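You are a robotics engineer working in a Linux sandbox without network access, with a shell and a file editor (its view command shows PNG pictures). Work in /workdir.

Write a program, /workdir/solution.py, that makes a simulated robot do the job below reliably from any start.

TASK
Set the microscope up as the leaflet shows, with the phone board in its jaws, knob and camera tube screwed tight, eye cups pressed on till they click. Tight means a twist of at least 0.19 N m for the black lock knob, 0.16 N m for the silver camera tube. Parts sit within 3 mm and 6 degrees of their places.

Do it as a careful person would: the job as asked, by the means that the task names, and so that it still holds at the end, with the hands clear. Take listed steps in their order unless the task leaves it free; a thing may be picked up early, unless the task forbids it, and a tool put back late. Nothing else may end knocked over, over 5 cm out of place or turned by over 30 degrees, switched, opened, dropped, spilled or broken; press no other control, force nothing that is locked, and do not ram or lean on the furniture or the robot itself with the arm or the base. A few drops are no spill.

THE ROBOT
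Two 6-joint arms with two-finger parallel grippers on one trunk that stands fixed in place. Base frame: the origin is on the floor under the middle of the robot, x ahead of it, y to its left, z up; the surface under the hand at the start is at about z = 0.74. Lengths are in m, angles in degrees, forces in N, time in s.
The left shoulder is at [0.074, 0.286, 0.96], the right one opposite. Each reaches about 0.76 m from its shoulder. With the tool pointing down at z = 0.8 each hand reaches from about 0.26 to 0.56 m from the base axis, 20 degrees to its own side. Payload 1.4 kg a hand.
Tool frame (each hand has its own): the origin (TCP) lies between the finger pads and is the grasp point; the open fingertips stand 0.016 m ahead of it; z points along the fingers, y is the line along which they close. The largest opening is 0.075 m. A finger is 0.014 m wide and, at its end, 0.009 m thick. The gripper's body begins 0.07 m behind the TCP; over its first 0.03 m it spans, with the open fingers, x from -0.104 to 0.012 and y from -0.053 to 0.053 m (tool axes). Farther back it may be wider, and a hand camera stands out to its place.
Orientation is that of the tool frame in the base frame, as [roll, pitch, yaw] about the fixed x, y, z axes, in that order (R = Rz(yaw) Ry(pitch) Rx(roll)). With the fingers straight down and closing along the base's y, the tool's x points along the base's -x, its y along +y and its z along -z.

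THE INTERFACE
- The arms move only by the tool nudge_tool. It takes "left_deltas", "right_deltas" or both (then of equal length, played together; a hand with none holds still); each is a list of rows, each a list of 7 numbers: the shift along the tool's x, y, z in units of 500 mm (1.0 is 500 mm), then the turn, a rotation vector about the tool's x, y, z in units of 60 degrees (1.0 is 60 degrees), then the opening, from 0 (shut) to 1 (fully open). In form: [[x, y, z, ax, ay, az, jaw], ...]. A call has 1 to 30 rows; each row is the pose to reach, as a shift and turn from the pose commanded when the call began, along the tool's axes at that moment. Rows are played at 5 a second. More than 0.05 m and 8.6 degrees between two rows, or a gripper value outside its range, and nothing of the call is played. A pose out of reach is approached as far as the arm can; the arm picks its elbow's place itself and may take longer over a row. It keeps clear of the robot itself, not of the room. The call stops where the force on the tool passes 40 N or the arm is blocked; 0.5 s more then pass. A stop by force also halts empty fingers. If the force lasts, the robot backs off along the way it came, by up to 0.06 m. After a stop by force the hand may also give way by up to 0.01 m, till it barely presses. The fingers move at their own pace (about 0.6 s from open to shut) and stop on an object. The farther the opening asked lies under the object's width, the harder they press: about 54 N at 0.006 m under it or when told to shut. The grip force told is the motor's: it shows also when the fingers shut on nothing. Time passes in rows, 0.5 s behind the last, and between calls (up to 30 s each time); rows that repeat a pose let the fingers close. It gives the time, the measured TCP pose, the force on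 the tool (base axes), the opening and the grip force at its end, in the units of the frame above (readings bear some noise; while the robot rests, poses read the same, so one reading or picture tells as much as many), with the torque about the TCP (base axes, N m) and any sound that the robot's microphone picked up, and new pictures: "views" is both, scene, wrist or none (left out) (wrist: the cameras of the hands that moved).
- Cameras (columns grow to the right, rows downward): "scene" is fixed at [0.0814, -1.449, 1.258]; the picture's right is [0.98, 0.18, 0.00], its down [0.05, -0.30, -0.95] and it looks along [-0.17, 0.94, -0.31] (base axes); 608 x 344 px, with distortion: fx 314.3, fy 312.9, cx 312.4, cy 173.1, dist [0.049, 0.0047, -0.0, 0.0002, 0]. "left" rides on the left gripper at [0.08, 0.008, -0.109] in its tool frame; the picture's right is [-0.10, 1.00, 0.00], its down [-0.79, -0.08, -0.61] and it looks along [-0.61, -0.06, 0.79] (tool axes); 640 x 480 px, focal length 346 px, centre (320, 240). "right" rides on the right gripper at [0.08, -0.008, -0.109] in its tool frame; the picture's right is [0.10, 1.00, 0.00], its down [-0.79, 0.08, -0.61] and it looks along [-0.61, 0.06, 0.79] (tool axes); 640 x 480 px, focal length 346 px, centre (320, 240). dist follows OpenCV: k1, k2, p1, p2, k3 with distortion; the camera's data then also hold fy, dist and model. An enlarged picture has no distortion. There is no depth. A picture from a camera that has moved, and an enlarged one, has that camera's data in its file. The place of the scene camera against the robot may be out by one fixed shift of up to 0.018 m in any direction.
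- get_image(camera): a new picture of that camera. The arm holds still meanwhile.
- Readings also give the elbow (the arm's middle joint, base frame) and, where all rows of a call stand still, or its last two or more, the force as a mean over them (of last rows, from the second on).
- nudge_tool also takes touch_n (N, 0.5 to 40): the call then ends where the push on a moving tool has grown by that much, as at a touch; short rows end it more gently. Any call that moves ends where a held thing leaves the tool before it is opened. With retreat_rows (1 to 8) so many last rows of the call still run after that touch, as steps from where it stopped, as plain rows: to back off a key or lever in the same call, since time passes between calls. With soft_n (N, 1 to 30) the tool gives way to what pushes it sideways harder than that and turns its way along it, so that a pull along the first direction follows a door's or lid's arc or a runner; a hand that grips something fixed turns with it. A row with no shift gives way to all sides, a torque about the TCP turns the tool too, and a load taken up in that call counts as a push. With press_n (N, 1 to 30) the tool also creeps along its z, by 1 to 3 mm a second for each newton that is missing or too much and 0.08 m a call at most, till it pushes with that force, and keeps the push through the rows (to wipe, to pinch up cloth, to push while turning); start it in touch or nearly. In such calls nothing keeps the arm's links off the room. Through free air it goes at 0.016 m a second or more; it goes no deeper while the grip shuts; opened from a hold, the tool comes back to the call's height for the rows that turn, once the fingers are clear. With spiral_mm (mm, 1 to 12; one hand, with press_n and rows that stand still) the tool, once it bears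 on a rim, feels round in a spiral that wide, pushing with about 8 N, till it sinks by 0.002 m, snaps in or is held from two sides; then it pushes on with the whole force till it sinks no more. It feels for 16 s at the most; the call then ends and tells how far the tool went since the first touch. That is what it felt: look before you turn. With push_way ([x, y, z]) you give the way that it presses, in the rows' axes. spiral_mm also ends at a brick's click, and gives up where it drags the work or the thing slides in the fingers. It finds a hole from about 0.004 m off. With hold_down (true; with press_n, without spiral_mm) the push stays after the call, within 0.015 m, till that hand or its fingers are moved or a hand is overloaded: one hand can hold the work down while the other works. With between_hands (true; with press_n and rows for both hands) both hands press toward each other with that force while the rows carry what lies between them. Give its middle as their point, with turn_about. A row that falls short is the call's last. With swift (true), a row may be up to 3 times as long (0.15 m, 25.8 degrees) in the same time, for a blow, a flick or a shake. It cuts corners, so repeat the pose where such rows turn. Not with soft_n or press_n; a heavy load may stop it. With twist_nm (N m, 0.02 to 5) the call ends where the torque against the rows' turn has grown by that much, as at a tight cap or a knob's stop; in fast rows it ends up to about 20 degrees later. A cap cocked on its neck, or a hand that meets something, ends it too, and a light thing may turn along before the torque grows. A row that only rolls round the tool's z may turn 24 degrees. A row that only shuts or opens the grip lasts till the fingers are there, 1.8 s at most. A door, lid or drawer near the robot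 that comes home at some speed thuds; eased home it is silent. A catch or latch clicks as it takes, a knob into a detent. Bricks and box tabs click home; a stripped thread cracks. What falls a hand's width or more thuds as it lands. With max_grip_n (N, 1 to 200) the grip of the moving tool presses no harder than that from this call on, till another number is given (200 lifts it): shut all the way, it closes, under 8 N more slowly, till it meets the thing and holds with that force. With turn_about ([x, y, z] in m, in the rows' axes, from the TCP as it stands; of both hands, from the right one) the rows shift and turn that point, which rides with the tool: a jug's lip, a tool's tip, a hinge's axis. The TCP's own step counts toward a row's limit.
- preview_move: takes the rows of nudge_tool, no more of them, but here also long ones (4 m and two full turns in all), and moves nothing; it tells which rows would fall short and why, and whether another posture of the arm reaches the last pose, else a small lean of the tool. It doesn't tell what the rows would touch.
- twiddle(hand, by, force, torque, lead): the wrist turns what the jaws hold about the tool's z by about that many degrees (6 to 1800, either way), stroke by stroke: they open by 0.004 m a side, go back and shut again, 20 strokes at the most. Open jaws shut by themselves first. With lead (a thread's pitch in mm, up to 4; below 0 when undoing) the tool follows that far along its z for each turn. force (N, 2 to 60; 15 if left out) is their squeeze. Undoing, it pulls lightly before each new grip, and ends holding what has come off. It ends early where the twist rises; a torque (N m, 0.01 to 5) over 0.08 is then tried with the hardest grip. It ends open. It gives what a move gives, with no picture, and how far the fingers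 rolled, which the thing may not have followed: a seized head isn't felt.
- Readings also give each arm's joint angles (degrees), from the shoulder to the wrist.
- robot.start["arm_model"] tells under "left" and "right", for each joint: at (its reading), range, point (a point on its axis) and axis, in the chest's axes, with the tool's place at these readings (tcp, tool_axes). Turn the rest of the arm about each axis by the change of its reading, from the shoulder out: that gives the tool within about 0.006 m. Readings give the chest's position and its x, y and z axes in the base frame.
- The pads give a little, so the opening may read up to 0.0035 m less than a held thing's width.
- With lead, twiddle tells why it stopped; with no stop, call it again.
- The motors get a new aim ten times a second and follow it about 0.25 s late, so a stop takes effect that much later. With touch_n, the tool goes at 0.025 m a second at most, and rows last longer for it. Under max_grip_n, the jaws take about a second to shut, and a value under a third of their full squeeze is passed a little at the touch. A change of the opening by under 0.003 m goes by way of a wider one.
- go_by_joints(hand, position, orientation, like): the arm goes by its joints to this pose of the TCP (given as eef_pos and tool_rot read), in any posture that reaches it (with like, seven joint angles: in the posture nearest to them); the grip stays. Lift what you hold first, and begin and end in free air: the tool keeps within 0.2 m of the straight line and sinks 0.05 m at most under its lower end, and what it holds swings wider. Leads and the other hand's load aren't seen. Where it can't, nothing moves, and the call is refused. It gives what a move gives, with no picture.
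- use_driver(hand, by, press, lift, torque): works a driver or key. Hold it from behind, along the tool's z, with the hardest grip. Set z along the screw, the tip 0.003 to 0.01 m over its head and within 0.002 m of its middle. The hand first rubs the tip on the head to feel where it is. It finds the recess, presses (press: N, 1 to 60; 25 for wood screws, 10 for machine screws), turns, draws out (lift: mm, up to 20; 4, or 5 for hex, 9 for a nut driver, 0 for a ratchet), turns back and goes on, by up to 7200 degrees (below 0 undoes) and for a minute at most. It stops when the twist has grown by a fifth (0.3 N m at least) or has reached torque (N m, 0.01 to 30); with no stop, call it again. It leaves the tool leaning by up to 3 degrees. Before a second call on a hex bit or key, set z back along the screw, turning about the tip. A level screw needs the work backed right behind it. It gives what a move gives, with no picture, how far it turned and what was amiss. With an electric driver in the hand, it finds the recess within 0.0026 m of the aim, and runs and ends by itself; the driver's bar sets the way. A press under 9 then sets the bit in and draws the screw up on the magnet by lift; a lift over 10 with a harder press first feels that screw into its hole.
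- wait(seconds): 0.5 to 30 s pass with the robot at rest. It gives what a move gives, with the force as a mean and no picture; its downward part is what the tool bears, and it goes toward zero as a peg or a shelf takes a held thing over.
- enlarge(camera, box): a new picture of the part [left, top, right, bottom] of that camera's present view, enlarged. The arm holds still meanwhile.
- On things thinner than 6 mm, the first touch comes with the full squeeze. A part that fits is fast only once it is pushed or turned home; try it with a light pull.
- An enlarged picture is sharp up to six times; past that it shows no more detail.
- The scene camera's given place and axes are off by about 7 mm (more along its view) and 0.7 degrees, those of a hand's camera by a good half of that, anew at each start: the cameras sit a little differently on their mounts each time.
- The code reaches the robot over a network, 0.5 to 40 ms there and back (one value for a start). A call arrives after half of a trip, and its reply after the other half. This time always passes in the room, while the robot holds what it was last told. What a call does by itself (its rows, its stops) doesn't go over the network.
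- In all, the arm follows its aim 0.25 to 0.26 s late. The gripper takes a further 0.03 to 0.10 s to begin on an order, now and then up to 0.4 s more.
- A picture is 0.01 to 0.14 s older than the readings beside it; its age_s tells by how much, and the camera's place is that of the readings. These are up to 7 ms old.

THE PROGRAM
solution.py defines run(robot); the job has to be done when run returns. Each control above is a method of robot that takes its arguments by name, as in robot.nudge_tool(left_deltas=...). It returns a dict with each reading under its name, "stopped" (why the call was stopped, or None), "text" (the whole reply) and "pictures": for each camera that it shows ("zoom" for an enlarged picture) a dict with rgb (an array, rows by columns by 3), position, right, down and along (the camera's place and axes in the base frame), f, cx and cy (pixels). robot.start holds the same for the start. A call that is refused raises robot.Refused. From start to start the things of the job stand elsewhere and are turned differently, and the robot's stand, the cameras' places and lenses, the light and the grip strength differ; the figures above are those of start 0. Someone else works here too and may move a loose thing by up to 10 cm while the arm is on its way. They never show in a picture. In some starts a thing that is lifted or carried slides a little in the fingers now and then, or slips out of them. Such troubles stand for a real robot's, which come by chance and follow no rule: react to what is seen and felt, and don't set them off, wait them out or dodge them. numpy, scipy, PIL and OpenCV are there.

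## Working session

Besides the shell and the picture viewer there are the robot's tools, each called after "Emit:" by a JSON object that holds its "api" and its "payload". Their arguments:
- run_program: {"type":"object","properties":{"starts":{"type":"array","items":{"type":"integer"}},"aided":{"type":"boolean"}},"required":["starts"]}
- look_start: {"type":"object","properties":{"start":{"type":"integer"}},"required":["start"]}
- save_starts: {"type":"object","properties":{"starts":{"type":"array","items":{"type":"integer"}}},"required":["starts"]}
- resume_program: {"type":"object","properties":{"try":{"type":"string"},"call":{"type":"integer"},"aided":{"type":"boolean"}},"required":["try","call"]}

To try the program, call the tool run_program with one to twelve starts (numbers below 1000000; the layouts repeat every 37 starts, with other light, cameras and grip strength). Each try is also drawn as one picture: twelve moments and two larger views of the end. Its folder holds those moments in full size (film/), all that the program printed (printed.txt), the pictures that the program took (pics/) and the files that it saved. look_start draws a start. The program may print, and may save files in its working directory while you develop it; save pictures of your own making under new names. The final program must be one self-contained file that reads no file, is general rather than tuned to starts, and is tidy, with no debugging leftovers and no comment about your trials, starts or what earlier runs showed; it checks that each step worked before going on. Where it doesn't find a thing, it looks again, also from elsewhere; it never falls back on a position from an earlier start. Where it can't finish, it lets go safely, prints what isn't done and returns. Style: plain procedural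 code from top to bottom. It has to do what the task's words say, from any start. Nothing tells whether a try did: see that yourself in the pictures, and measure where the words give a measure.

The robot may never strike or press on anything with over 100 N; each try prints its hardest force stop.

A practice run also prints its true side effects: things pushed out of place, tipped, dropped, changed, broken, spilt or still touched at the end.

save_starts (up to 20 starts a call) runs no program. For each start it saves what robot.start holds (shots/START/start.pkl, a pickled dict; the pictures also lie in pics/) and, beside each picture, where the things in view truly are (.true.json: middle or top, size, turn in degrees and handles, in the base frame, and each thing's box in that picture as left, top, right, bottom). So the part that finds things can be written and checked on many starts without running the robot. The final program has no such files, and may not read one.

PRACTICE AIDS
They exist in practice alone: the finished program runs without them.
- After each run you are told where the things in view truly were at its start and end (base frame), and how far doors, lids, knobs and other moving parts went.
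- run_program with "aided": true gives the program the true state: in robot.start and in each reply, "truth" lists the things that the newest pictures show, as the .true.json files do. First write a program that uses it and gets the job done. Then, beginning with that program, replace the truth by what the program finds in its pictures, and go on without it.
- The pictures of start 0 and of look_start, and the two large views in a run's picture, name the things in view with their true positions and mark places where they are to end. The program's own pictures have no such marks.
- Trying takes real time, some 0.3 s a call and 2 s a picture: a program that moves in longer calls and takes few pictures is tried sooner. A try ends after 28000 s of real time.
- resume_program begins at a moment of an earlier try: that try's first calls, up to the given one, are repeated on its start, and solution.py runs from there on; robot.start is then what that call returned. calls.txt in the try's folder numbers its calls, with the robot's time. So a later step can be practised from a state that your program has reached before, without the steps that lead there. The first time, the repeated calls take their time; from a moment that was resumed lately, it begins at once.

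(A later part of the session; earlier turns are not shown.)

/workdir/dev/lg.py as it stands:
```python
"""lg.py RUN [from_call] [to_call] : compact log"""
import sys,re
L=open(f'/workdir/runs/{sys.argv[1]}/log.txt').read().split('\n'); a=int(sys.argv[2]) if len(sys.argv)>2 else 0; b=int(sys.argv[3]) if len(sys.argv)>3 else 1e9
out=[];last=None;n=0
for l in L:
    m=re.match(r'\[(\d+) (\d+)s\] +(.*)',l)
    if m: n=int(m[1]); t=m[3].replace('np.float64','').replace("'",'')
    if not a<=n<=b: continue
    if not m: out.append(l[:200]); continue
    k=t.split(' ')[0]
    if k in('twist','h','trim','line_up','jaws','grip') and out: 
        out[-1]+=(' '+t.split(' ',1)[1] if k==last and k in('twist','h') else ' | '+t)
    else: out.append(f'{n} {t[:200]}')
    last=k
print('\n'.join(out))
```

```bash
cd /workdir; python dev/lg.py 048_start81 615 660
```

```text
615 grip (0.61, slid, 0.3)
615 look base 0.70/1.7 ; column 0.53/0.6 | line_up miss 1.31
618 follow 11.0 off(world) -0.9 0.3 -2.1 ang 1.0 F 0.5 0.1 -1.3 | h 36.9 36.9 36.9
619 follow 40.9 off(world) -1.2 0.8 5.6 ang 0.5 F -0.4 -1.3 2.5 | h -0.4 | jaws 51.1 0.0
621 follow 45.0 off(world) -1.6 -0.4 -3.6 ang 0.4 F -8.6 1.9 -0.3
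622 look arm 0.63/1.7 [0.2 -2.2 -0.2 | 0.6 0.2 0.4]
622 STATE s7 after arm
622 MOVE knob (right, (1.4), 445.6 -569.9 rest 0, tilt, 23, -35.0 47.0 90.8 25.5 101.8 26.4)
624 look knob 0.71/0.8 [-0.1 -0.9 0.2 | 0.1 0.2 0.4]
625 follow 37.0 off(world) -0.4 -0.2 -0.8 ang 0.3 F -3.7 3.6 1.2 | jaws 36.3 58.9
627 follow 30.0 off(world) -1.0 1.1 -1.9 ang 0.2 F -0.7 -0.4 -3.9 | grip (0.74, slid, 0.9)
628 look knob 0.74/1.0 [-0.5 0.7 0.6 | 0.5 0.4 0.0]
628 MOVE knob (right, (0.16), goal, tilt, 22, 17.5 43.1 57.0 60.9 90.8 1.5) | grip (0.62, slid, 0.5)
630 look base 0.80/1.2 ; column None | line_up miss 0.32
633 follow 6.0 off(world) 0.8 0.8 7.6 ang 0.7 F 7.1 2.9 3.4 | h 1.6 1.6 1.6
635 SOUND [heard: thud] | jaws 47.5 0.1
636 follow 45.0 off(world) -0.2 -0.0 -2.2 ang 0.3 F 0.0 -1.4 -2.0
637 look knob 0.19/0.9 [-0.2 -0.1 -0.0 | -1.6 0.7 -0.3]
639 look knob 0.17/1.6 [0.3 1.1 1.1 | 2.0 4.9 -0.2]
641 look knob 0.33/3.1 [4.7 -6.6 -6.9 | -0.2 -12.0 -1.0]
643 look knob 0.32/3.4 [9.4 -10.9 -16.7 | -4.5 4.2 -1.9]
643 FIND AGAIN knob
645 look knob 0.26/2.7 [8.2 -8.3 -14.6 | -8.6 2.2 -1.7]
647 look knob 0.33/1.7 [4.6 -6.1 -6.7 | 0.4 -12.1 0.8]
649 look knob 0.30/2.6 [7.0 -15.5 -11.9 | -6.0 7.8 1.8]
651 look 
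651 guesses knob 3 1 0.23*/80 0.23*/92 0.21*/71 0.03/90 0.02/90
653 look 
655 look 
657 look 
657 guesses knob 3 3 0.73/2 0.62/178 0.47/86 0.46/81 0.45/86
657 FOUND knob 605.5 -139.1 748.5 tilt 0
657 look knob 0.83/0.5 [-1.5 0.2 -0.3 | 0.1 0.0 -0.0]
657 look knob 0.81/0.6 [0.2 -0.8 -0.5 | 0.0 -0.0 -0.7]
657 look knob None
657 MOVE knob None
657 SWAP False
657 MOVE knob None
657 SHOVE knob None
657 PRINT Trying again: no way was found to bring the knob to its place.
657 MOVE knob None
657 SWAP False
657 MOVE knob None
657 SHOVE knob None
657 PRINT Trying again: no way was found to bring the knob to its place.
657 MOVE knob None
657 SWAP False
657 MOVE knob None
657 SHOVE knob None
657 PRINT Trying again: no way was found to bring the knob to its place.
657 MOVE knob None
657 SWAP False
657 MOVE knob None
657 SHOVE knob None
657 FAILED knob Trouble(no way was found to bring the knob to its place)
```

```bash
cd /workdir; cat src/85_work.py
```

```text
# ----------------------------------------------------------------------------------------------
# Working: finding, picking up, fitting and checking
# ----------------------------------------------------------------------------------------------

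BENCH = ((0.14, 0.76), (-0.66, 0.58))
SURROUNDINGS = ((0.3, 0.95), (-0.5, 0.8))
PARTS = tuple(GRIPS)
# Postures from which the two arms' cameras together see each place on the bench from several sides.
LOOKOUTS = np.array([(-10, -4, 98, 48, 90, 0), (-34, 4, 94, 79, 91, -74), (-6, 18, 85, 74, 108, -96), (10, 26, 63, 80, 91, -108),
                     (39, 41, 43, 80, 93, -91), (43, 10, 86, 79, 86, 16), (25, -16, 106, 82, 96, 18), (10, 7, 94, 81, 111, 110)], float)
# How many millimetres off its aim a part may come down on its place, where that is not one.
LEEWAY = {"plate": 0.6, "jaw": 0.55, "board": 0.6, "knob": 0.7, "tube": 0.7, "column": 1.5, "sleeve": 1.3, "arm": 1.5, "body": 1.5}
# Parts that may be worked round on the rim of their place.
STURDY = ("jaw", "lamp", "column", "sleeve", "arm", "camera", "eyepiece")
# For the threads: the twist that counts as tight (N m), and how far the part goes down as it is screwed on (mm).
THREADS = {"knob": (0.19, 7), "tube": (0.16, 4)}
STROKE_STEP, SPARE_STEPS = 7.5, 3
TIME_ALLOWED = 5400


def sweep(world, variety=0):
    """Pictures of the whole bench from well above it, with the fingers shut so that they hide less."""
    views = []
    for hand in HANDS:
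        for posture in LOOKOUTS if not held_by(world, hand) else ():
            world[hand]["jaw"] = 0.0
            posture = posture + variety * world["dice"].normal(0, [8, 4, 5, 0, 8, 25])
            views += view_from(world, hand, np.clip(posture - np.outer([0, 10, 20], [0, 1, 0, 0, 0, 0]), JOINT_LOW + 4, JOINT_HIGH - 4))
        world[hand]["jaw"] = float(not held_by(world, hand))
    return views


def survey(world):
    """Finds the things, and learns the errors of the arms and cameras on the way.

    A part that is not found may be under another one, so it is looked for again when its turn comes."""
    world["floor"] = TABLE + 0.17
    views = sweep(world)
    if not search(world, views, ["base"], BENCH, 0):
        raise Trouble("the base was not found")
    base = present(world, "base")[0]
    for hand in HANDS[::-1]:
        for aside, tilt, roll in ((0, 10, 80 * SIDE[hand]), (45 * SIDE[hand], 40, 0), (0, 10, -80 * SIDE[hand])):
            for view in view_of(world, hand, middle_of(world, base), 0.33, bearing(hand, middle_of(world, base)) + aside, tilt, roll):
                study_fingers(world, view)
                views.append(view)
    worth = -norm(np.array([v["camera"][:3, 3] for v in views]) - middle_of(world, base))
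    review(world, [views[k] for k in np.argsort(-worth)], [base])
    review(world, views, search(world, views, ["tray"], BENCH, 0))
    review(world, views, search(world, views, ["body", "arm"], BENCH))
    find_leaflet(world, views)
    find_table_edge(world, views)
    search(world, views, ["carton", "box"], SURROUNDINGS)
    review(world, views, search(world, views, PARTS, BENCH))
    world["floor"] = TABLE + max([0.07] + [2 * t["shape"]["radius"] for t in world["things"] if t["lost"] and t["kind"] in PARTS])
    for thing in present(world, *PARTS):
        if thing["kind"] in TOP_HEAVY or thing["score"] < 0.45:
            look_closely(world, thing, middle_of(world, thing))
    for thing in world["things"]:
        if thing["lost"] and thing["kind"] in PARTS and not hunt(world, thing, None):
            thing["score"] = 0.0
    world.update({"floor": TABLE, "right end": min(middle_of(world, thing)[1] for thing in present(world)) - 0.01})


def nearest_hand(place):
    return "left" if place[1] > 0 else "right"


def look_round(world, place, distance):
    """Pictures of a place from three sides, one after the other."""
    hand, turned = nearest_hand(place), world["dice"].uniform(-15, 15)
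    if held_by(world, hand) and abs(place[1]) < 0.25:
        hand = HANDS[hand == "left"]
    for far, aside, tilt in ((1, 0, 15), (1.15, 50, 32), (1.15, -50, 32)):
        yield from view_of(world, hand, place, far * distance, bearing(hand, place) + aside + turned, tilt)


def seen_anew(world, thing):
    """Looks at a thing from other sides; tells whether it is near where it is believed to be."""
    for k, view in enumerate(look_round(world, middle_of(world, thing), 0.17 + thing["shape"]["radius"])):
        loosen(world, thing, *np.array((2, 3, 3, 3) if thing["on"] else (6, 0.1, 0.1, 3)) * (1 + k / 2))
        if believable(study(world, view, [thing]).get(thing["slot"])):
            return True
    return False


def look_closely(world, thing, place, reach=0.035):
    """Searches new pictures of a place, so far round it, for a thing; tells whether it was found."""
    views = []
    for view in look_round(world, place, min(0.13 + 1.4 * reach + 2 * thing["shape"]["radius"], 0.42)):
        study(world, view)
        views.append(view)
    thing["lost"] = True
    others = [t for t in world["things"] if t["lost"] and t["kind"] == thing["kind"] and t is not thing]
    region = np.clip(place[:2, None] + [-reach, reach], *np.array(BENCH).T[..., None])
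    search(dict(world, things=[t for t in world["things"] if not any(t is other for other in others)]), views, [thing["kind"]], region,
           3 * (thing["kind"] in PARTS))
    if not thing["lost"]:
        review(world, views, [thing])
    return not thing["lost"]


def follow_leads(world, thing):
    """Looks closely at the places that seemed most like a lost thing; tells whether it was at one of them."""
    leads, visited = sorted([lead for lead in world["leads"] if lead[1] == thing["kind"]], key=lambda lead: -lead[0]), []
    world["leads"] = [lead for lead in world["leads"] if lead[1] != thing["kind"]]
    for _, kind, at in leads:
        place = apply(at, thing["shape"]["middle"])
        if len(visited) < 3 and all(norm(place - old) > 0.03 for old in visited) and unclaimed(world, kind, at):
            visited.append(place)
            if look_closely(world, thing, place):
                return True
    return False


def hunt(world, thing, last):
    """Looks for a lost thing where it last was, if that is known, then round that place, then all over the bench."""
    if last is not None and any(look_closely(world, thing, last, reach) for reach in (0.035, 0.14)):
        return True
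    for variety in (0.5, 1):
        if follow_leads(world, thing):
            return True
        views = sweep(world, variety)
        review(world, views, present(world, "base", "tray"))
        for found in search(world, views, [thing["kind"]], BENCH, 2 * (thing["kind"] in PARTS)):
            review(world, views, [found])
            if variety < 1:
                look_closely(world, found, middle_of(world, found))
        if not thing["lost"]:
            return True
    return follow_leads(world, thing)


def find_again(world, thing):
    """Finds a thing that is not where it was believed to be; one with no score has no last place."""
    thing["lost"], floor, last = False, world["floor"], middle_of(world, thing)
    if not ((thing["on"] or thing["kind"] not in PARTS) and seen_anew(world, thing)):
        thing.update(at=place_of(world, thing), lost=True, on=None, fitted=False)
        world.update(leads=[], floor=TABLE + (0.27 if thing["kind"] == "base" else max(2 * thing["shape"]["radius"], 0.07)))
        try:
            if not hunt(world, thing, np.r_[last[:2], TABLE + 0.015] if thing["score"] else None):
                thing["score"] = 0.0
                raise Trouble(f"the {thing['kind']} was not found")
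        finally:
            world["floor"] = floor
    thing["confirmed"] = norm(middle_of(world, thing) - last) < 0.008


def look_at(world, hand, thing):
    """Takes a picture and learns from it; gives the fit of this thing."""
    return study(world, take_view(world, hand), [thing]).get(thing["slot"])


def grip_spread(thing, *sizes):
    """A covariance, in a held thing's axes, from deviations in mm and degrees along and about the tool's axes."""
    to_own = adjoint(inverse(thing["at"]))
    return to_own @ np.diag(np.r_[np.array(sizes[:3]) * MM, np.radians(sizes[3:])] ** 2) @ to_own.T


def let_go(world, thing, on=None):
    hand = thing["on"]
    hand_over(world, thing, on)
    world[hand].update(load=NO_LOAD, droop=np.zeros(6))
    set_jaws(world, hand, min(thing["width"] + 0.011, OPENING))
    withdraw(world, hand, -BACK_OFF * tool_of(world, hand)[:3, 2])


def still_held(world, thing):
    """Checks the grip by its width; a thing that has gone is given up as lost."""
    hand = thing["on"]
    if world[hand]["width"] < thing["width"] - 0.006:
        hand_over(world, thing, None)
        world[hand].update(load=NO_LOAD, droop=np.zeros(6))
        thing["lost"] = True
        raise Trouble(f"the {thing['kind']} left the fingers")


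def reach_round(world, thing, hand, tool, opening):
    """Brings the open fingers round a thing, as this tool pose has it, after a close look; gives the pose taken.

    If that look fails on a thing that was just found unmoved, it is the look that is at fault.
    Near the trunk the robot may stop a little short, which will do if the pads still lie well on the thing."""
    arm, planned = world[hand], tool
    grasp = inverse(place_of(world, thing)) @ tool
    arm["jaw"] = float(opening / OPENING)
    travel(world, hand, reading_for(world, hand, tool @ shift(z=-BACK_OFF)))
    loosen(world, thing, *((0.5, 0.5, 0.3, 1) if thing["on"] else (2, 0.3, 0.3, 3)))
    thing.update(lost=belied(look_at(world, hand, thing)) and not thing["confirmed"], confirmed=False)
    if thing["lost"]:
        raise Trouble(f"the {thing['kind']} is not where it was")
    tools = place_of(world, thing) @ likenesses(thing["kind"]) @ grasp
    tool, jolts = tools[angle_of(inverse(planned) @ tools).argmin()], 0
    glide(world, hand, tool @ shift(z=0.008 - BACK_OFF), tool, from_afar=True)
    for slack in (1, 1.3, 1.7, 2.1, 2.5):
        off = to_twist(inverse(tool) @ tool_of(world, hand))
        pads = (inverse(place_of(world, thing)) @ tool_of(world, hand) @ mm(z=8))[:3, 3]
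        lenient = arm["adrift"] and not thing["on"] and solid_distance(thing["shape"], pads) < -0.007
        if (np.abs(off[:3]) < (np.array([0.008, 0.004, 0.01]) if lenient else slack * np.array([0.002, 0.002, 0.0014]))).all():
            return tool
        if slack == 2.5 or norm(off[:3]) > 0.014 / slack or arm["adrift"]:
            break
        jolts = trim(world, hand, tool, jolts)
    arm["failures"].append(reading_for(world, hand, tool))
    withdraw(world, hand, -BACK_OFF * tool[:3, 2])
    raise Trouble(f"the fingers did not get round the {thing['kind']}")


def pick_up(world, thing, move):
    hand, arm = move["hand"], world[move["hand"]]
    tool = reach_round(world, thing, hand, move["tool"], move["opening"])
    grasp = inverse(place_of(world, thing)) @ tool
    if move["skewed"]:
        skew = inverse(move["square"]) @ move["tool"]
        grasp = grasp @ inverse(skew) @ shift(x=skew[0, 3])
    set_jaws(world, hand, 0, max_grip_n=25 if thing["kind"] == "board" else 200)
    if not -0.0045 < arm["width"] - move["width"] < 0.002:
        arm["failures"].append(arm["read"])
        set_jaws(world, hand, max(arm["width"] + 0.008, move["opening"]))
        withdraw(world, hand, -BACK_OFF * tool[:3, 2])
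        thing["lost"] = True
        raise Trouble(f"the fingers did not close on the {thing['kind']} as they should")
    centred = inverse(grasp @ from_twist(to_twist(inverse(tool) @ tool_of(world, hand)) * [1, 0, 1, 0, 1, 0]))
    tray = next((tray for tray in present(world, "tray") if thing["sunk"] > 0.002 and (thing["on"] or tray) is tray), None)
    hand_over(world, thing, hand)
    thing.update(width=move["width"], fitted=False, taken=dict(move, tool=tool_of(world, hand), posture=arm["read"]))
    if move["skewed"]:
        thing["at"] = centred
        put_thing(world, thing, centred, grip_spread(thing, 2.5, 0.3, 2.5, 0.6, 7, 0.6), hand)
    else:
        world["spread"][slots(thing), slots(thing)] += grip_spread(thing, 0.6, 3, 0.4, 4, 1.2, 4)
        suppose(world, thing, centred, grip_spread(thing, 30, 0.25, 30, 0.5, 60, 0.5))
    arm["load"] = (KINDS[thing["kind"]][2], *apply(thing["at"], thing["shape"]["centre"]))
    if tray:
        return pull_out(world, thing, tray)
    withdraw(world, hand, move["station"]["way"] * (move["station"]["travel"] + 0.03), 0.006)
    return check_grip(world, thing, fresh=True)


def pull_out(world, thing, tray):
    """Draws a held thing out of its hole, leaning toward the middle of the light tray, which might else hang on it."""
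    hand, start, foot = thing["on"], tool_of(world, thing["on"]), place_of(world, thing)[:3, 3]
    axis = np.cross(UP, middle_of(world, tray) - foot)
    for lean in (2, 4, -2):
        tool = pose(None, foot) @ turn(axis, lean * min(norm(axis) / 0.05, 1)) @ pose(None, -foot) @ start
        follow(world, hand, np.vstack([[start], shift(z=np.arange(0.001, thing["sunk"] + 0.034, 0.005)) @ tool]))
        loosen(world, tray, 1.5, 0.05, 0.05, 1)
        if check_grip(world, thing, tray, fresh=True):
            return
        glide(world, hand, tool_of(world, hand), start)
    let_go(world, thing)
    thing["lost"] = tray["lost"] = True
    raise Trouble(f"the {thing['kind']} sticks in the tray")


def slid_lengthwise(view, scene, spread, fit):
    """The fit of a long thing, the first in the scene, that accounts for clearly more edges if it has slid down; or None."""
    shape, at = scene[0]
    fits = [match(view, [(shape, at @ mm(z=-drop))] + scene[1:], 0, 4 * spread) for drop in (20, 40, 60)]
    least = 1.15 * (fit["fit"] - 0.4) * fit["length"] + 20 if fit else 0
    fits = [each for each in fits if believable(each) and each["fit"] > 0.62 and (each["fit"] - 0.4) * each["length"] > least]
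    return max(fits, key=lambda each: (each["fit"] - 0.4) * each["length"], default=None)


def check_grip(world, thing, *others, fresh=False):
    """Sees whether a thing has slid in the fingers, and how far; tells whether the others may be where they are believed."""
    still_held(world, thing)
    view = take_view(world, thing["on"])
    scene = scene_of(world, view, [thing] + [t for t in present(world) if t is not thing])
    wide = grip_spread(thing, 3, 0.3, 3, 0.7, 7, 0.7)
    fit = match(view, scene, 0, wide)
    if fit and fit["fit"] < 0.6:
        farther = match(view, scene, 0, 9 * wide)
        fit = farther if believable(farther) and farther["fit"] > max(fit["fit"] + 0.15, 0.56) else fit
    if thing["kind"] == "column" and (lower := slid_lengthwise(view, scene, wide, fit)):
        put_thing(world, thing, mount_of(world, thing["on"]) @ lower["at"], wide, thing["on"])
        fit, fresh = None, True
    slid = believable(fit) and fit["slid"] > (4 if fresh else 1.3)
    if slid:
        world["spread"][slots(thing), slots(thing)] += wide * min(fit["slid"] / 6, 3) ** 2
< truncated lines 282-375 >
...d, seat = move["hand"], move["tool"] @ thing["at"]
    travel(world, hand, reading_for(world, hand, shift(z=0.03) @ move["tool"]))
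    trays = [tray for tray in present(world, "tray") if solid_distance(tray["shape"], (inverse(tray["at"]) @ seat)[:3, 3]) < 0.02]
    for tray in trays:
        loosen(world, tray, 1, 0.01, 0.01, 0.5)
    if not check_grip(world, thing, *trays):
        trays[0]["lost"] = True
        raise Trouble("the tray is not where it was")
    tool = seat @ inverse(thing["at"])
    glide(world, hand, shift(z=0.02) @ tool, shift(z=-0.003) @ tool, 0.004, from_afar=True)
    let_go(world, thing)
    loosen(world, thing, 1.5, 3, 4, 3)
    suppose(world, thing, seat, upright_spread(thing["shape"], seat, 30, 0.3, 0.6, 30))
    thing["left at"] = thing["left at"] + [seat]
    thing.update(sunk=move["station"]["travel"], lost=belied(look_at(world, hand, thing)))


def misfit(thing, seat):
    """How many metres and degrees a thing on its host is from this seat."""
    off = inverse(seat) @ thing["at"]
    middle = thing["shape"]["middle"]
    return norm(apply(off, middle) - middle), angle_of(off @ likenesses(thing["kind"])).min() \
        if KINDS[thing["kind"]][1] != ROUND else angle_between(off[:3, 2], UP)


def seat_stations(world, kind, seats, depth):
    return [station(place_of(world, host) @ at, host, depth, (place_of(world, host) @ at)[:3, 2], twist=30 * (kind in THREADS))
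            for host, at in seats]


def put_aside(world, thing, centres, radii):
    """Carries a thing to a free place outside these balls; tells whether there was a way."""
    for _ in range(6):
        goals = [stop for stop in resting_stations(world, thing, 12) if stop["host"] is None and
                 (norm(centres - apply(stop["at"], thing["shape"]["middle"])) - radii).min() > thing["shape"]["radius"] + 0.01]
        move = next_move(world, thing, goals) if goals else None
        if move is None:
            return False
        carry_out(world, thing, move)
        if any(move["station"] is goal for goal in goals):
            return True
    return False


def release(world, thing):
    """Sets a held thing down wherever that can be done, if need be where it was taken from."""
    world[thing["on"]]["failures"].append(thing["taken"]["posture"])
    if not put_aside(world, thing, np.zeros((1, 3)), 0):
        carry_out(world, thing, thing["taken"])


def lay_down(world, thing):
    """Lowers a held thing straight down till it touches something, and lets go."""
    lowest = apply(place_of(world, thing), thing["shape"]["points"])[:, 2].min()
    tool = tool_of(world, thing["on"])
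    glide(world, thing["on"], tool, shift(z=TABLE - lowest) @ tool, touch_n=8)
    let_go(world, thing)


def make_room(world, thing, move):
    """Moves the loose parts away that stand in the way of a pushy plan; tells whether any was moved."""
    parts = [t for t in present(world, *PARTS) if t is not thing and not t["fitted"]]
    blockers, centres, radii = {}, [], []
    for h, hand in enumerate(HANDS):
        if len(links := move["chain"][move["chain"]["hand"] == h]):
            blockers.update({t["slot"]: t for t in parts
                             if room_prices(without_parts(world, t), thing, hand, move["stops"], links).max() >= NEVER})
            balls = arm_balls(frames_at(world, hand, reading_for(world, hand, links["tool"])), links["opening"])
            centres.append(balls[0].reshape(-1, 3))
            radii.append(np.tile(balls[1], len(links)))
    return any([put_aside(world, other, np.vstack(centres), np.concatenate(radii)) for other in blockers.values()])


def shove(world, thing):
    """Pushes a thing that the fingers cannot get round to where it has more room; tells whether there was a way."""
    plan = None if thing["on"] or thing["shoves"] > 7 else best_shove(world, thing)
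    if plan is None:
        return False
    thing["shoves"] += 1
    hand, tool, way, atop = plan
    start = inverse(place_of(world, thing)) @ tool
    world[hand]["jaw"] = 0.0
    travel(world, hand, reading_for(world, hand, shift(z=0.04) @ tool))
    loosen(world, thing, 2, 0.3, 0.3, 3)
    if not belied(look_at(world, hand, thing)):
        tool = pose(None, (place_of(world, thing) @ start)[:3, 3] * [1, 1, 0] + tool[2, 3] * UP) @ pose(tool[:3, :3])
        glide(world, hand, shift(z=0.032) @ tool, tool, from_afar=True)
        force = -5 * UP if atop else 6 * KINDS[thing["kind"]][2] * unit(way)
        torques = torques_for(hand, world[hand]["read"], tool[:3, 3], force)
        if atop:
            tool = shift(z=-0.005) @ tool
            glide(world, hand, shift(z=0.005) @ tool, tool, torques=torques)
        glide(world, hand, tool, pose(None, way + 0.007 * atop * unit(way)) @ tool, 0.004, torques=torques)
        thing["at"] = pose(None, 0.85 * way) @ thing["at"]
        glide(world, hand, tool_of(world, hand), pose(None, 0.04 * UP + 0.85 * way) @ tool)
    thing["lost"] = True
    return True


def stroke_room(world, thing, hand, tools, width):
    """For tool poses round a thing, whether the hand can take each."""
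    q = reading_for(world, hand, tools)
    free = slack_of(q) > 3
    if free.any():
        free[free] = room_at(world, hand, q[free], width, thing, far=0.01) > 0.003
    return free


def best_stroke(world, thing, seat):
    """The hand and the tool poses of a long and steady clockwise stroke on a thing at this seat, and where to enter it."""
    grasps, widths, prices = grasps_of(thing["kind"])
    spins, best = turn("z", -np.arange(0, 360, STROKE_STEP)), (0, None, None)
    for k in np.argsort(-np.abs(grasps[:, 2, 2])):
        worth = (0.4 - 0.6 * grasps[k, 2, 2]) * (1 - 0.3 * prices[k])
        for hand in HANDS if grasps[k, 2, 2] < -0.2 and worth * 27 > best[0] else ():
            tools = seat @ spins @ grasps[k]
            free = stroke_room(world, thing, hand, tools, loose_width(widths[k]))
            runs = np.cumprod([np.roll(free, -n) for n in range(27)], 0).sum(0)
            if worth * runs.max() > best[0] and runs.max() > SPARE_STEPS + 3:
                tools = np.roll(tools, -runs.argmax(), 0)[:runs.max() - SPARE_STEPS]
                entries = shift(z=0.007) @ tools @ shift(z=-BACK_OFF)
                ease = slack_of(reading_for(world, hand, entries)) * stroke_room(world, thing, hand, entries, loose_width(widths[k]))
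                if ease.max() > 0:
                    best = worth * runs.max(), hand, tools, ease.argmax()
    if best[1] is None:
        raise Trouble(f"no way was found to turn the {thing['kind']}")
    return best[1:]


def start_thread(world, thing):
    """Turns a held thing that rests on its thread, pressing a little, as far as the hand can go."""
    hand, at = thing["on"], place_of(world, thing)
    tools = at @ shift(z=-0.003) @ turn("z", -np.arange(0, 120, STROKE_STEP)) @ inverse(thing["at"])
    free = stroke_room(world, thing, hand, shift(z=0.003) @ tools, thing["width"])
    exits = stroke_room(world, thing, hand, shift(z=0.003) @ tools @ shift(z=-BACK_OFF), loose_width(thing["width"]))
    follow(world, hand, tools[:max([3, *np.flatnonzero(np.cumprod([True, *free[1:]]) * exits)]) + 1])


def twist_on(world, hand, reply, seat):
    """The torque with which a thing at this seat resists being turned clockwise, with the joints' friction in it."""
    lever = tool_of(world, hand)[:3, 3] - seat[:3, 3]
    return (reply[hand + "_wrist_torque"] + np.cross(lever, reply[hand + "_force"])) @ seat[:3, 2]


def tighten(world, hand, reply, seat, least):
    """Turns on in small steps till the twist is well over what is asked; tells whether it came to that."""
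    arm = world[hand]
    for steps in range(round(SPARE_STEPS * STROKE_STEP / 1.5)):
        twist = twist_on(world, hand, reply, seat)
        if twist > least + 0.25 or (steps > 6 and twist < 0.2):
            return twist > least + 0.25
        tool = tool_of(world, hand)
        step = np.diff(reading_for(world, hand, np.array([tool, seat @ turn("z", -1.5) @ inverse(seat) @ tool])), axis=0)[0]
        reply = play(world, hand, [arm["aim"] + step / 2, arm["aim"] + step])
    return twist_on(world, hand, reply, seat) > least + 0.2


def screw_home(world, thing, seat):
    """Screws a thing that sits on its thread down to this pose on its host, stroke by stroke, till it is tight.

    Each stroke begins a little before the fingers shut, lest the joints' friction be taken for the thread's.
    Fingers that slip off may have met the thread's end, so the next stroke is a short one that feels for it."""
    host, width, least = thing["on"], GRIPS[thing["kind"]][0][1] * MM, THREADS[thing["kind"]][0]
    hand, tools, entry = best_stroke(world, thing, place_of(world, host) @ seat)
    stroke = inverse(place_of(world, host) @ seat) @ tools
    arm, tight, slipped, away, limit = world[hand], False, False, True, 0.33
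    for strokes_left in range(int(11 * 360 / STROKE_STEP / (len(tools) - 1)), -1, -1):
        if away:
            reach_round(world, thing, hand, shift(z=thing["at"][2, 3] - seat[2, 3]) @ tools[entry], loose_width(width))
        home = place_of(world, host) @ seat
        tools, begun = home @ stroke, home @ turn("z", -3) @ stroke[0]
        follow(world, hand, np.array([*way_round(world, hand, tools, 0), begun]))
        set_jaws(world, hand, 0, max_grip_n=200)
        gripped = abs(arm["width"] - width) < 0.003
        if gripped:
            reply = follow(world, hand, np.array([begun, *tools[1:3 if slipped else None]]), twist_nm=limit)
            slipped = arm["width"] < width - 0.006
            if not slipped and (reply["stopped"] or twist_on(world, hand, reply, home) > 0.25):
                tight = tighten(world, hand, reply, home, least)
                limit = min(limit + 0.1 * bool(reply["stopped"]), 0.63)
        away = tight or slipped or arm["adrift"] or not gripped or not strokes_left
        set_jaws(world, hand, loose_width(width))
        if away:
            if len(way := way_round(world, hand, tools, entry)) > 1:
                follow(world, hand, way)
            withdraw(world, hand, -BACK_OFF * tool_of(world, hand)[:3, 2])
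            put_thing(world, thing, seat @ mm(z=3 * (not tight)), spread_of(1, 3, 2, 2), host)
        if tight:
            return check_place(world, thing, hand)
    raise Trouble(f"the {thing['kind']} does not get tight")


def way_round(world, hand, tools, last):
    """Those of a row of tool poses from the one that the tool is nearest to up to the one with this number."""
    first = angle_of(inverse(tool_of(world, hand)) @ tools).argmin()
    return tools[np.linspace(first, last, abs(first - last) + 1).astype(int)]


def check_place(world, thing, hand):
    """Looks at a thing that has just been let go."""
    thing["lost"] = not (believable(look_at(world, hand, thing)) or seen_anew(world, thing))


def carry_out(world, thing, move):
    """Picks a thing up, or leaves it at a station, as the move says."""
    stop = move["station"]
    if thing["on"] not in HANDS:
        pick_up(world, thing, move)
    elif stop["host"] is None:
        set_down(world, thing, move)
    elif lower_into(world, thing, move):
        if thing["kind"] in THREADS:
            start_thread(world, thing)
        let_go(world, thing, stop["host"])
        put_thing(world, thing, inverse(place_of(world, stop["host"])) @ stop["at"],
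                  spread_of(1, 5 if stop["host"]["kind"] == "tray" else 1.5, 2, 2), stop["host"])
        thing["sunk"] = stop["travel"]
        check_place(world, thing, move["hand"])
    else:
        raise Trouble(f"the {thing['kind']} did not go in")


def sits_at(world, thing, host, seat):
    """Whether a thing is at this seat; one with a thread may be anywhere along it."""
    if thing["lost"] or thing["on"] is not host:
        return False
    if thing["kind"] in THREADS:
        gap, angle = misfit(thing, seat @ shift(z=(inverse(seat) @ thing["at"])[2, 3]))
        return gap < 0.003 and angle < 6
    gap, angle = misfit(thing, seat)
    if thing["kind"] == "cup":
        return gap < 0.006 if world["clicked"] else gap < 0.0012 and angle < 4
    return (gap < 0.003 and angle < 5) if thing["kind"] in STURDY else (gap < 0.0022 and angle < 4)


def make_fast(world, thing, seat):
    """Tightens a thing that is at its seat, if it has a thread, and counts it as fitted."""
    if thing["kind"] in THREADS:
        seat = seat @ mm(z=-THREADS[thing["kind"]][1])
        screw_home(world, thing, seat)
        if thing["lost"] or misfit(thing, seat)[0] > 0.003:
            raise Trouble(f"the {thing['kind']} is tight but not home")
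    suppose(world, thing, seat, spread_of(0.3, 0.2, 0.3, 0.4))
    thing["fitted"] = True


def change_seats(world, thing, seats, depth):
    """If a part can get only to the seat that its twin has, moves the twin on to the free one; tells whether it did."""
    for twin in present(world, thing["kind"]):
        if twin["fitted"] and thing["kind"] in TOP_HEAVY:
            emptied = dict(world, things=[t for t in world["things"] if t is not twin])
            if next_move(emptied, thing, seat_stations(world, thing["kind"], [(twin["on"], twin["at"])], depth)) and \
                    next_move(world, twin, seat_stations(world, thing["kind"], seats, depth)):
                twin["fitted"] = False
                fit_one(world, [twin], seats, depth)
                return True
    return False


def fit_one(world, parts, seats, depth):
    """Brings one of these parts to one of these seats, each a host and a pose on it, or clears the way for that."""
    for _ in range(24):
        if world["clock"] > TIME_ALLOWED:
            break
        for thing in [*things_of(world, "base", "tray"), *parts]:
            if thing["lost"]:
                find_again(world, thing)
        for thing, (host, seat) in itertools.product(parts, seats):
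            if sits_at(world, thing, host, seat):
                return make_fast(world, thing, seat)
        goals = seat_stations(world, parts[0]["kind"], seats, depth)
        parts, moves = [t for t in parts if t["on"] in HANDS] or parts, []
        for thing in parts:
            if not any(move["price"] < 6 for _, move in moves) and (move := next_move(world, thing, goals)):
                moves.append((thing, move))
        if moves:
            thing, move = min(moves, key=lambda pair: pair[1]["price"])
            carry_out(world, thing, move)
            parts = [thing]
        elif parts[0]["on"] in HANDS:
            release(world, parts[0])
        elif change_seats(world, parts[0], seats, depth):
            return None
        elif not any((move := next_move(world, thing, goals, pushy=True)) and make_room(world, thing, move) or shove(world, thing)
                     for thing in parts):
            raise Trouble(f"no way was found to bring the {parts[0]['kind']} to its place")
    raise Trouble(f"the {parts[0]['kind']} did not get to its place")
```

```bash
cd /workdir; sed -n 280,378p src/85_work.py
```

```text
    if slid:
        world["spread"][slots(thing), slots(thing)] += wide * min(fit["slid"] / 6, 3) ** 2
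    fits = study(world, view, others + (thing,) * bool(slid or fresh))
    world[thing["on"]]["load"] = (KINDS[thing["kind"]][2], *apply(thing["at"], thing["shape"]["centre"]))
    fits = [fits.get(other["slot"]) for other in others]
    return any(map(believable, fits)) or not any(map(belied, fits))


def foot_of(thing):
    """The corners of the end with which a thing goes into its place, in its own axes."""
    at, form, half, low, _ = thing["shape"]["solids"][0]
    return apply(at, [(x * half[0], y * half[1], low) for x in (-1, 1) for y in (-1, 1)] if form == "square" else [(0, 0, low)])


def height_over(world, thing, seat):
    """How far a thing's foot is above its seat, along the seat's z."""
    return apply(inverse(seat) @ place_of(world, thing), foot_of(thing).mean(0))[2] - foot_of(thing)[0, 2]


def work_in(world, thing, tool, seat):
    """Presses a held thing lightly on the rim that it has met at this tool pose, and works it round till it may sink in."""
    hand, phases = thing["on"], np.linspace(0, 1, 25)
    foot = apply(tool @ thing["at"], foot_of(thing).mean(0))
    at, radii = pose(seat[:3, :3], foot), 7 * np.minimum(3 * np.minimum(phases, 1 - phases), 1)
    angles = 5 * np.pi * phases + world["dice"].uniform(0, 2 * np.pi)
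    stirs = mm(radii * np.cos(angles), radii * np.sin(angles), 0 * radii) @ turn("z", 0.25 * radii * np.sin(1.6 * angles))
    follow(world, hand, at @ stirs @ inverse(at) @ tool, torques=torques_for(hand, world[hand]["read"], foot, -3.5 * seat[:3, 2]))


def lower_into(world, thing, move):
    """Brings a held thing over its station and puts it in, trying beside its first aim if it meets the rim."""
    hand, stop = move["hand"], move["station"]
    arm, host, depth, way = world[hand], stop["host"], stop["travel"], stop["way"]
    seat_on_host = inverse(place_of(world, host)) @ move["tool"] @ thing["at"]
    aside = move["tool"][:3, 1]
    onward = np.cross(aside, way)

    def seat():
        return place_of(world, host) @ seat_on_host

    def tool_at(height):
        return pose(None, offset) @ seat() @ shift(z=height) @ inverse(thing["at"])

    def over():
        return reading_for(world, hand, tool_at(depth + 0.002)) - [0, 1.7, 0, 0, 0, 0]

    def height():
        return height_over(world, thing, seat())

    offset, entered = np.zeros(3), max(depth - 0.006, 0.3 * depth, 0.0022)
    travel(world, hand, over())
    world["clicked"] = False
    for attempt, (x, y) in enumerate(((0, 0), (1.2, 0), (-1.2, 0), (0, 1.1), (0, -1.1), (2.4, 0), (-2.4, 0))):
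        offset = (x * onward + y * aside + world["dice"].normal(0, 0.7 * min(thing["misses"], 2), 3)) * MM
        offset -= (offset @ way) * way
        if attempt in (0, 1, 3, 5):
            stack = stack_under(host)
            loosen(world, stack[-1], 0.3, 0.01, 0.01, 0.2)
            if not check_grip(world, thing, *stack):
                stack[-1]["lost"] = True
                raise Trouble(f"the {stack[-1]['kind']} is not where it was")
        shoulder, _ = line_up(world, hand, tool_at(depth), apply(thing["at"], foot_of(thing)), way, LEEWAY.get(thing["kind"], 1) * MM)
        aim = arm["read"] - sag_of(world, hand, arm["read"])
        steps = np.arange(arm["read"][1], shoulder + 0.5, 0.4)[1:] - arm["read"][1]
        play(world, hand, [aim + np.eye(6)[1] * (lag_of(world, hand, arm["read"])[1] + step) for step in [0, *steps]])
        glide(world, hand, tool_at(depth - 0.002), tool_at(max(depth - 0.013, -0.006)), 0.003)
        if host["kind"] == "eyepiece":
            touching = arm["read"]
            for newtons in (7, 11, 16, 22) if height() < 0.005 else ():
                press(world, hand, touching, place_of(world, thing)[:3, 3], -way * newtons)
                if world["clicked"] or newtons == 22:
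                    press(world, hand, touching, place_of(world, thing)[:3, 3], -way * 3)
                    break
            if world["clicked"] or height() < 0:
                return True
        else:
            reached = height()
            if reached > entered and thing["kind"] in STURDY and host["kind"] != "tray":
                work_in(world, thing, tool_at(min(reached, depth)), seat())
            if height() < max(entered, min(reached, depth) - 0.003):
                if depth > 0.007:
                    glide(world, hand, tool_at(height() - 0.002), tool_at(-0.006), 0.005)
                if height() < np.clip(0.45 * depth, 0.0022, 0.008):
                    return True
        still_held(world, thing)
        follow(world, hand, np.array([tool_of(world, hand), *map(tool_at, np.arange(min(height(), depth), depth + 0.004, 0.005) + 0.005),
                                      frames_at(world, hand, over()[None] - [0, 0.3, 0, 0, 0, 0])[6, 0]]))
    arm["failures"].append(arm["read"])
    thing["misses"] += 1
    stack_under(host)[-1]["lost"] = True
    return False


def set_down(world, thing, move):
    """Sets a held thing on the table, or on the tray."""
    hand, seat = move["hand"], move["tool"] @ thing["at"]
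    travel(world, hand, reading_for(world, hand, shift(z=0.03) @ move["tool"]))
    trays = [tray for tray in present(world, "tray") if solid_distance(tray["shape"], (inverse(tray["at"]) @ seat)[:3, 3]) < 0.02]
    for tray in trays:
```

```bash
cd /workdir; cat src/90_run.py; R=048 python dev/sh.py 81:628 81:630 81:637 81:639; ls runs/048_start81/pics | sed -n 1,400p | grep -E "^6[2-4]"
```

```text
# ----------------------------------------------------------------------------------------------
# The leaflet's steps
# ----------------------------------------------------------------------------------------------

EYE_TUBES = [BODY_HEAD @ mm(x, 0, -22) for x in (30, -30)]
# The part, what it goes on, its seats there, and how many millimetres it slides in.
STEPS = [
    ("plate", "base", [mm(0, -33.5, 20)], 4.2),
    ("jaw", "plate", [turn("z", spin) @ mm(-39.4, 0, 1) for spin in (0, 180)], 9),
    ("board", "plate", [mm(z=19)], 9),
    ("lamp", "base", [mm(x, 33.5, 21) for x in (72, -72)], 17),
    ("column", "base", [mm(0, 71.5, 20)], 46),
    ("sleeve", "column", [mm(z=46)], 100),
    ("arm", "column", [mm(z=94)], 52),
    ("knob", "column", [mm(z=152)], 2),
    ("body", "arm", [mm(0, -105, -24.8)], 44.5),
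    ("tube", "body", [mm(0, 20, 93)], 4.5),
    ("camera", "tube", [mm(z=14)], 20),
    ("eyepiece", "body", EYE_TUBES, 22),
    ("cup", "eyepiece", [mm(z=45.5)], 6.5),
]


def free_seats(world, kind, host_kind, poses):
    return [(host, at) for host in world["things"] if host["kind"] == host_kind for at in poses
            if not any(t["fitted"] and t["kind"] == kind and t["on"]["slot"] == host["slot"] and misfit(t, at)[0] < 0.01 for t in world["things"])]


def clear_ahead(world):
    """Moves those parts away from the base that would be hard to get at once the microscope stands tall."""
    future, awkward = dict(world, things=[dict(thing) for thing in world["things"]]), []
    base = middle_of(world, present(world, "base")[0])
    for kind, host_kind, poses, depth in STEPS:
        for real, thing in zip(world["things"], future["things"]):
            if thing["kind"] == kind and not thing["fitted"]:
                seats = free_seats(future, kind, host_kind, poses)
                if not thing["lost"] and host_kind != "base" and norm(middle_of(future, thing) - base) < 0.3:
                    move = next_move(future, thing, seat_stations(future, kind, seats, depth * MM))
                    awkward += [real] * (move is None or bool(move["skewed"]))
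                thing.update(on=seats[0][0], at=seats[0][1], fitted=True, lost=False)
    for thing in awkward:
        put_aside(world, thing, base[None], 0.2)


def set_free(world, kind):
    """Checks what the hands hold and sets it down unless it is of this kind; finds the things that were lost from sight."""
    for thing in things_of(world, "base", "tray", *PARTS):
        if thing["on"] in HANDS:
            check_grip(world, thing)
        if thing["on"] in HANDS and thing["kind"] != kind:
            release(world, thing)
        if thing["lost"] and thing["score"]:
            find_again(world, thing)


def do_step(world, kind, host_kind, poses, depth):
    """Fits all parts of a kind, trying again after each trouble."""
    troubles, cleared = 0, kind != "column"
    while parts := [thing for thing in things_of(world, kind) if not thing["fitted"]]:
        try:
            set_free(world, kind)
            if not cleared:
                cleared = True
                clear_ahead(world)
            fit_one(world, parts, free_seats(world, kind, host_kind, poses), depth * MM)
        except (Trouble, world["robot"].Refused, ValueError) as trouble:
            troubles += 1 + 3 * str(trouble).startswith("no way") + 5 * str(trouble).endswith("not found")
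            if troubles > 13 or world["clock"] > TIME_ALLOWED:
                raise
            print(f"Trying again: {trouble}.")


def stand_clear(world):
    """Sets down what the hands may still hold and takes them away from the bench."""
    for hand in sorted(HANDS, key=lambda hand: -np.abs(world[hand]["read"] - PARK).max()):
        for attempt in range(2):
            try:
                if thing := held_by(world, hand):
                    (release, lay_down)[attempt](world, thing)
                travel(world, hand, PARK)
            except (Trouble, world["robot"].Refused, ValueError) as trouble:
                print(f"While clearing the {hand} hand: {trouble}.")


def run(robot):
    world = new_world(robot)
    try:
        survey(world)
        for step in STEPS:
            do_step(world, *step)
    except (Trouble, robot.Refused, ValueError) as trouble:
        print(f"Giving up: {trouble}.")
    stand_clear(world)
    missing = [thing["kind"] for thing in things_of(world, *PARTS) if not thing["fitted"]]
    print(f"Not fitted: {', '.join(missing)}." if missing else "The microscope is set up.")
624_right.json
624_right.png
626_right.json
626_right.png
633_right.json
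633_right.png
635_right.json
635_right.png
639_right.json
639_right.png
641_right.json
641_right.png
649_right.json
649_right.png
```

```bash
cd /workdir; python dev/lg.py 048_start75 585 680
```

```text
588 line_up miss 0.09
590 follow 6.0 off(world) 0.0 -0.1 6.8 ang 0.4 F 1.3 -1.5 8.9 | h 0.9 0.9 0.9 | jaws 47.7 0.0
593 follow 45.0 off(world) -1.1 -0.7 -1.5 ang 0.1 F -8.2 -4.9 -3.0
594 look knob 0.66/1.2 [-1.0 0.4 0.1 | 0.1 -1.1 0.3]
594 STROKE right 18 tilt 37
596 look knob 0.64/0.7 [-0.1 -0.2 0.0 | -0.1 0.4 -0.1]
597 follow 37.0 off(world) -1.7 -0.6 -2.3 ang 0.7 F -6.2 -2.7 -1.6 | trim 1.6 -0.0 1.6 jolt 0.0
603 follow 45.0 off(world) -0.4 -0.1 -0.3 ang 0.2 F 5.8 1.8 0.3
605 look knob 0.75/1.8 [-0.2 -0.3 4.8 | 0.6 1.4 -0.4]
606 follow 37.0 off(world) -1.7 -1.0 -1.3 ang 0.5 F -6.5 -1.9 -1.4 | trim 1.3 -1.3 0.9 jolt 0.0
610 STOPPED stopped in row 17 (right hand): the torque grew by the amount asked; the commanded pose is
610 follow 9.7 off(world) 4.6 -3.2 -0.9 ang 8.6 F 4.1 1.9 3.2 | twist -0.17 -0.01 0.13
613 FAR 0.5 1.8 -3.7 4.3 2.9 6.0 None | twist 0.09
614 FAR 0.6 2.1 -4.2 4.7 3.2 6.1 None | twist 0.12
615 FAR 0.6 2.0 -3.9 4.5 3.2 6.0 None | twist 0.11
616 FAR 0.6 2.3 -4.5 4.9 3.3 6.1 None | twist 0.10
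617 FAR 0.6 2.5 -5.0 5.3 3.3 6.1 None | twist 0.12
620 follow 45.0 off(world) 0.2 -0.9 -3.4 ang 4.6 F 4.8 1.0 0.5
623 look knob 0.66/1.6 [0.1 -0.3 4.3 | 0.5 1.1 -0.2]
624 follow 37.0 off(world) -1.9 0.6 -0.8 ang 0.2 F -5.6 -1.9 -0.3
629 follow 45.0 off(world) -0.2 -0.2 -0.2 ang 0.2 F 6.0 1.5 1.5
631 look knob 0.64/1.5 [0.1 -0.3 4.4 | 0.2 0.6 -0.4]
632 follow 37.0 off(world) -1.4 -0.5 -1.3 ang 0.3 F -5.3 -2.3 -1.2
637 follow 45.0 off(world) 0.5 -0.4 -0.1 ang 0.3 F 5.8 1.6 0.8
639 look knob 0.66/1.6 [-0.1 -0.4 4.4 | 0.5 1.1 -0.5]
640 follow 37.0 off(world) -0.8 -0.6 -1.1 ang 0.4 F -6.4 -1.9 -0.7
643 STOPPED stopped in row 17 (right hand): the torque grew by the amount asked; the commanded pose is
643 follow 9.7 off(world) 3.6 -3.4 -0.8 ang 8.1 F 4.1 1.2 4.0 | twist -0.13 -0.01 0.13 0.12 0.14 0.10 0.14 0.14
653 follow 45.0 off(world) -0.5 -0.6 -3.3 ang 3.3 F 5.7 1.5 0.8
656 look knob 0.67/1.5 [-0.2 -0.2 4.0 | 0.5 1.4 -0.3]
657 follow 37.0 off(world) -1.4 -0.2 -0.4 ang 0.3 F -5.1 -1.2 -1.3 | twist 0.15
666 follow 45.0 off(world) -0.6 -0.3 -1.7 ang 0.1 F 5.2 1.3 1.8
668 look knob 0.67/1.3 [-0.0 -0.4 3.3 | 0.5 1.0 -0.9]
669 follow 37.0 off(world) -0.2 -0.6 -0.2 ang 0.2 F -5.6 -2.4 -0.7
674 follow 45.0 off(world) -0.9 0.2 -0.7 ang 0.3 F 5.1 1.2 0.6
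676 look knob 0.66/1.3 [-0.2 -0.5 3.4 | 0.5 1.0 -0.5]
677 follow 37.0 off(world) -0.7 0.1 -0.5 ang 0.4 F -5.4 -2.4 -0.9 | twist 0.21
```

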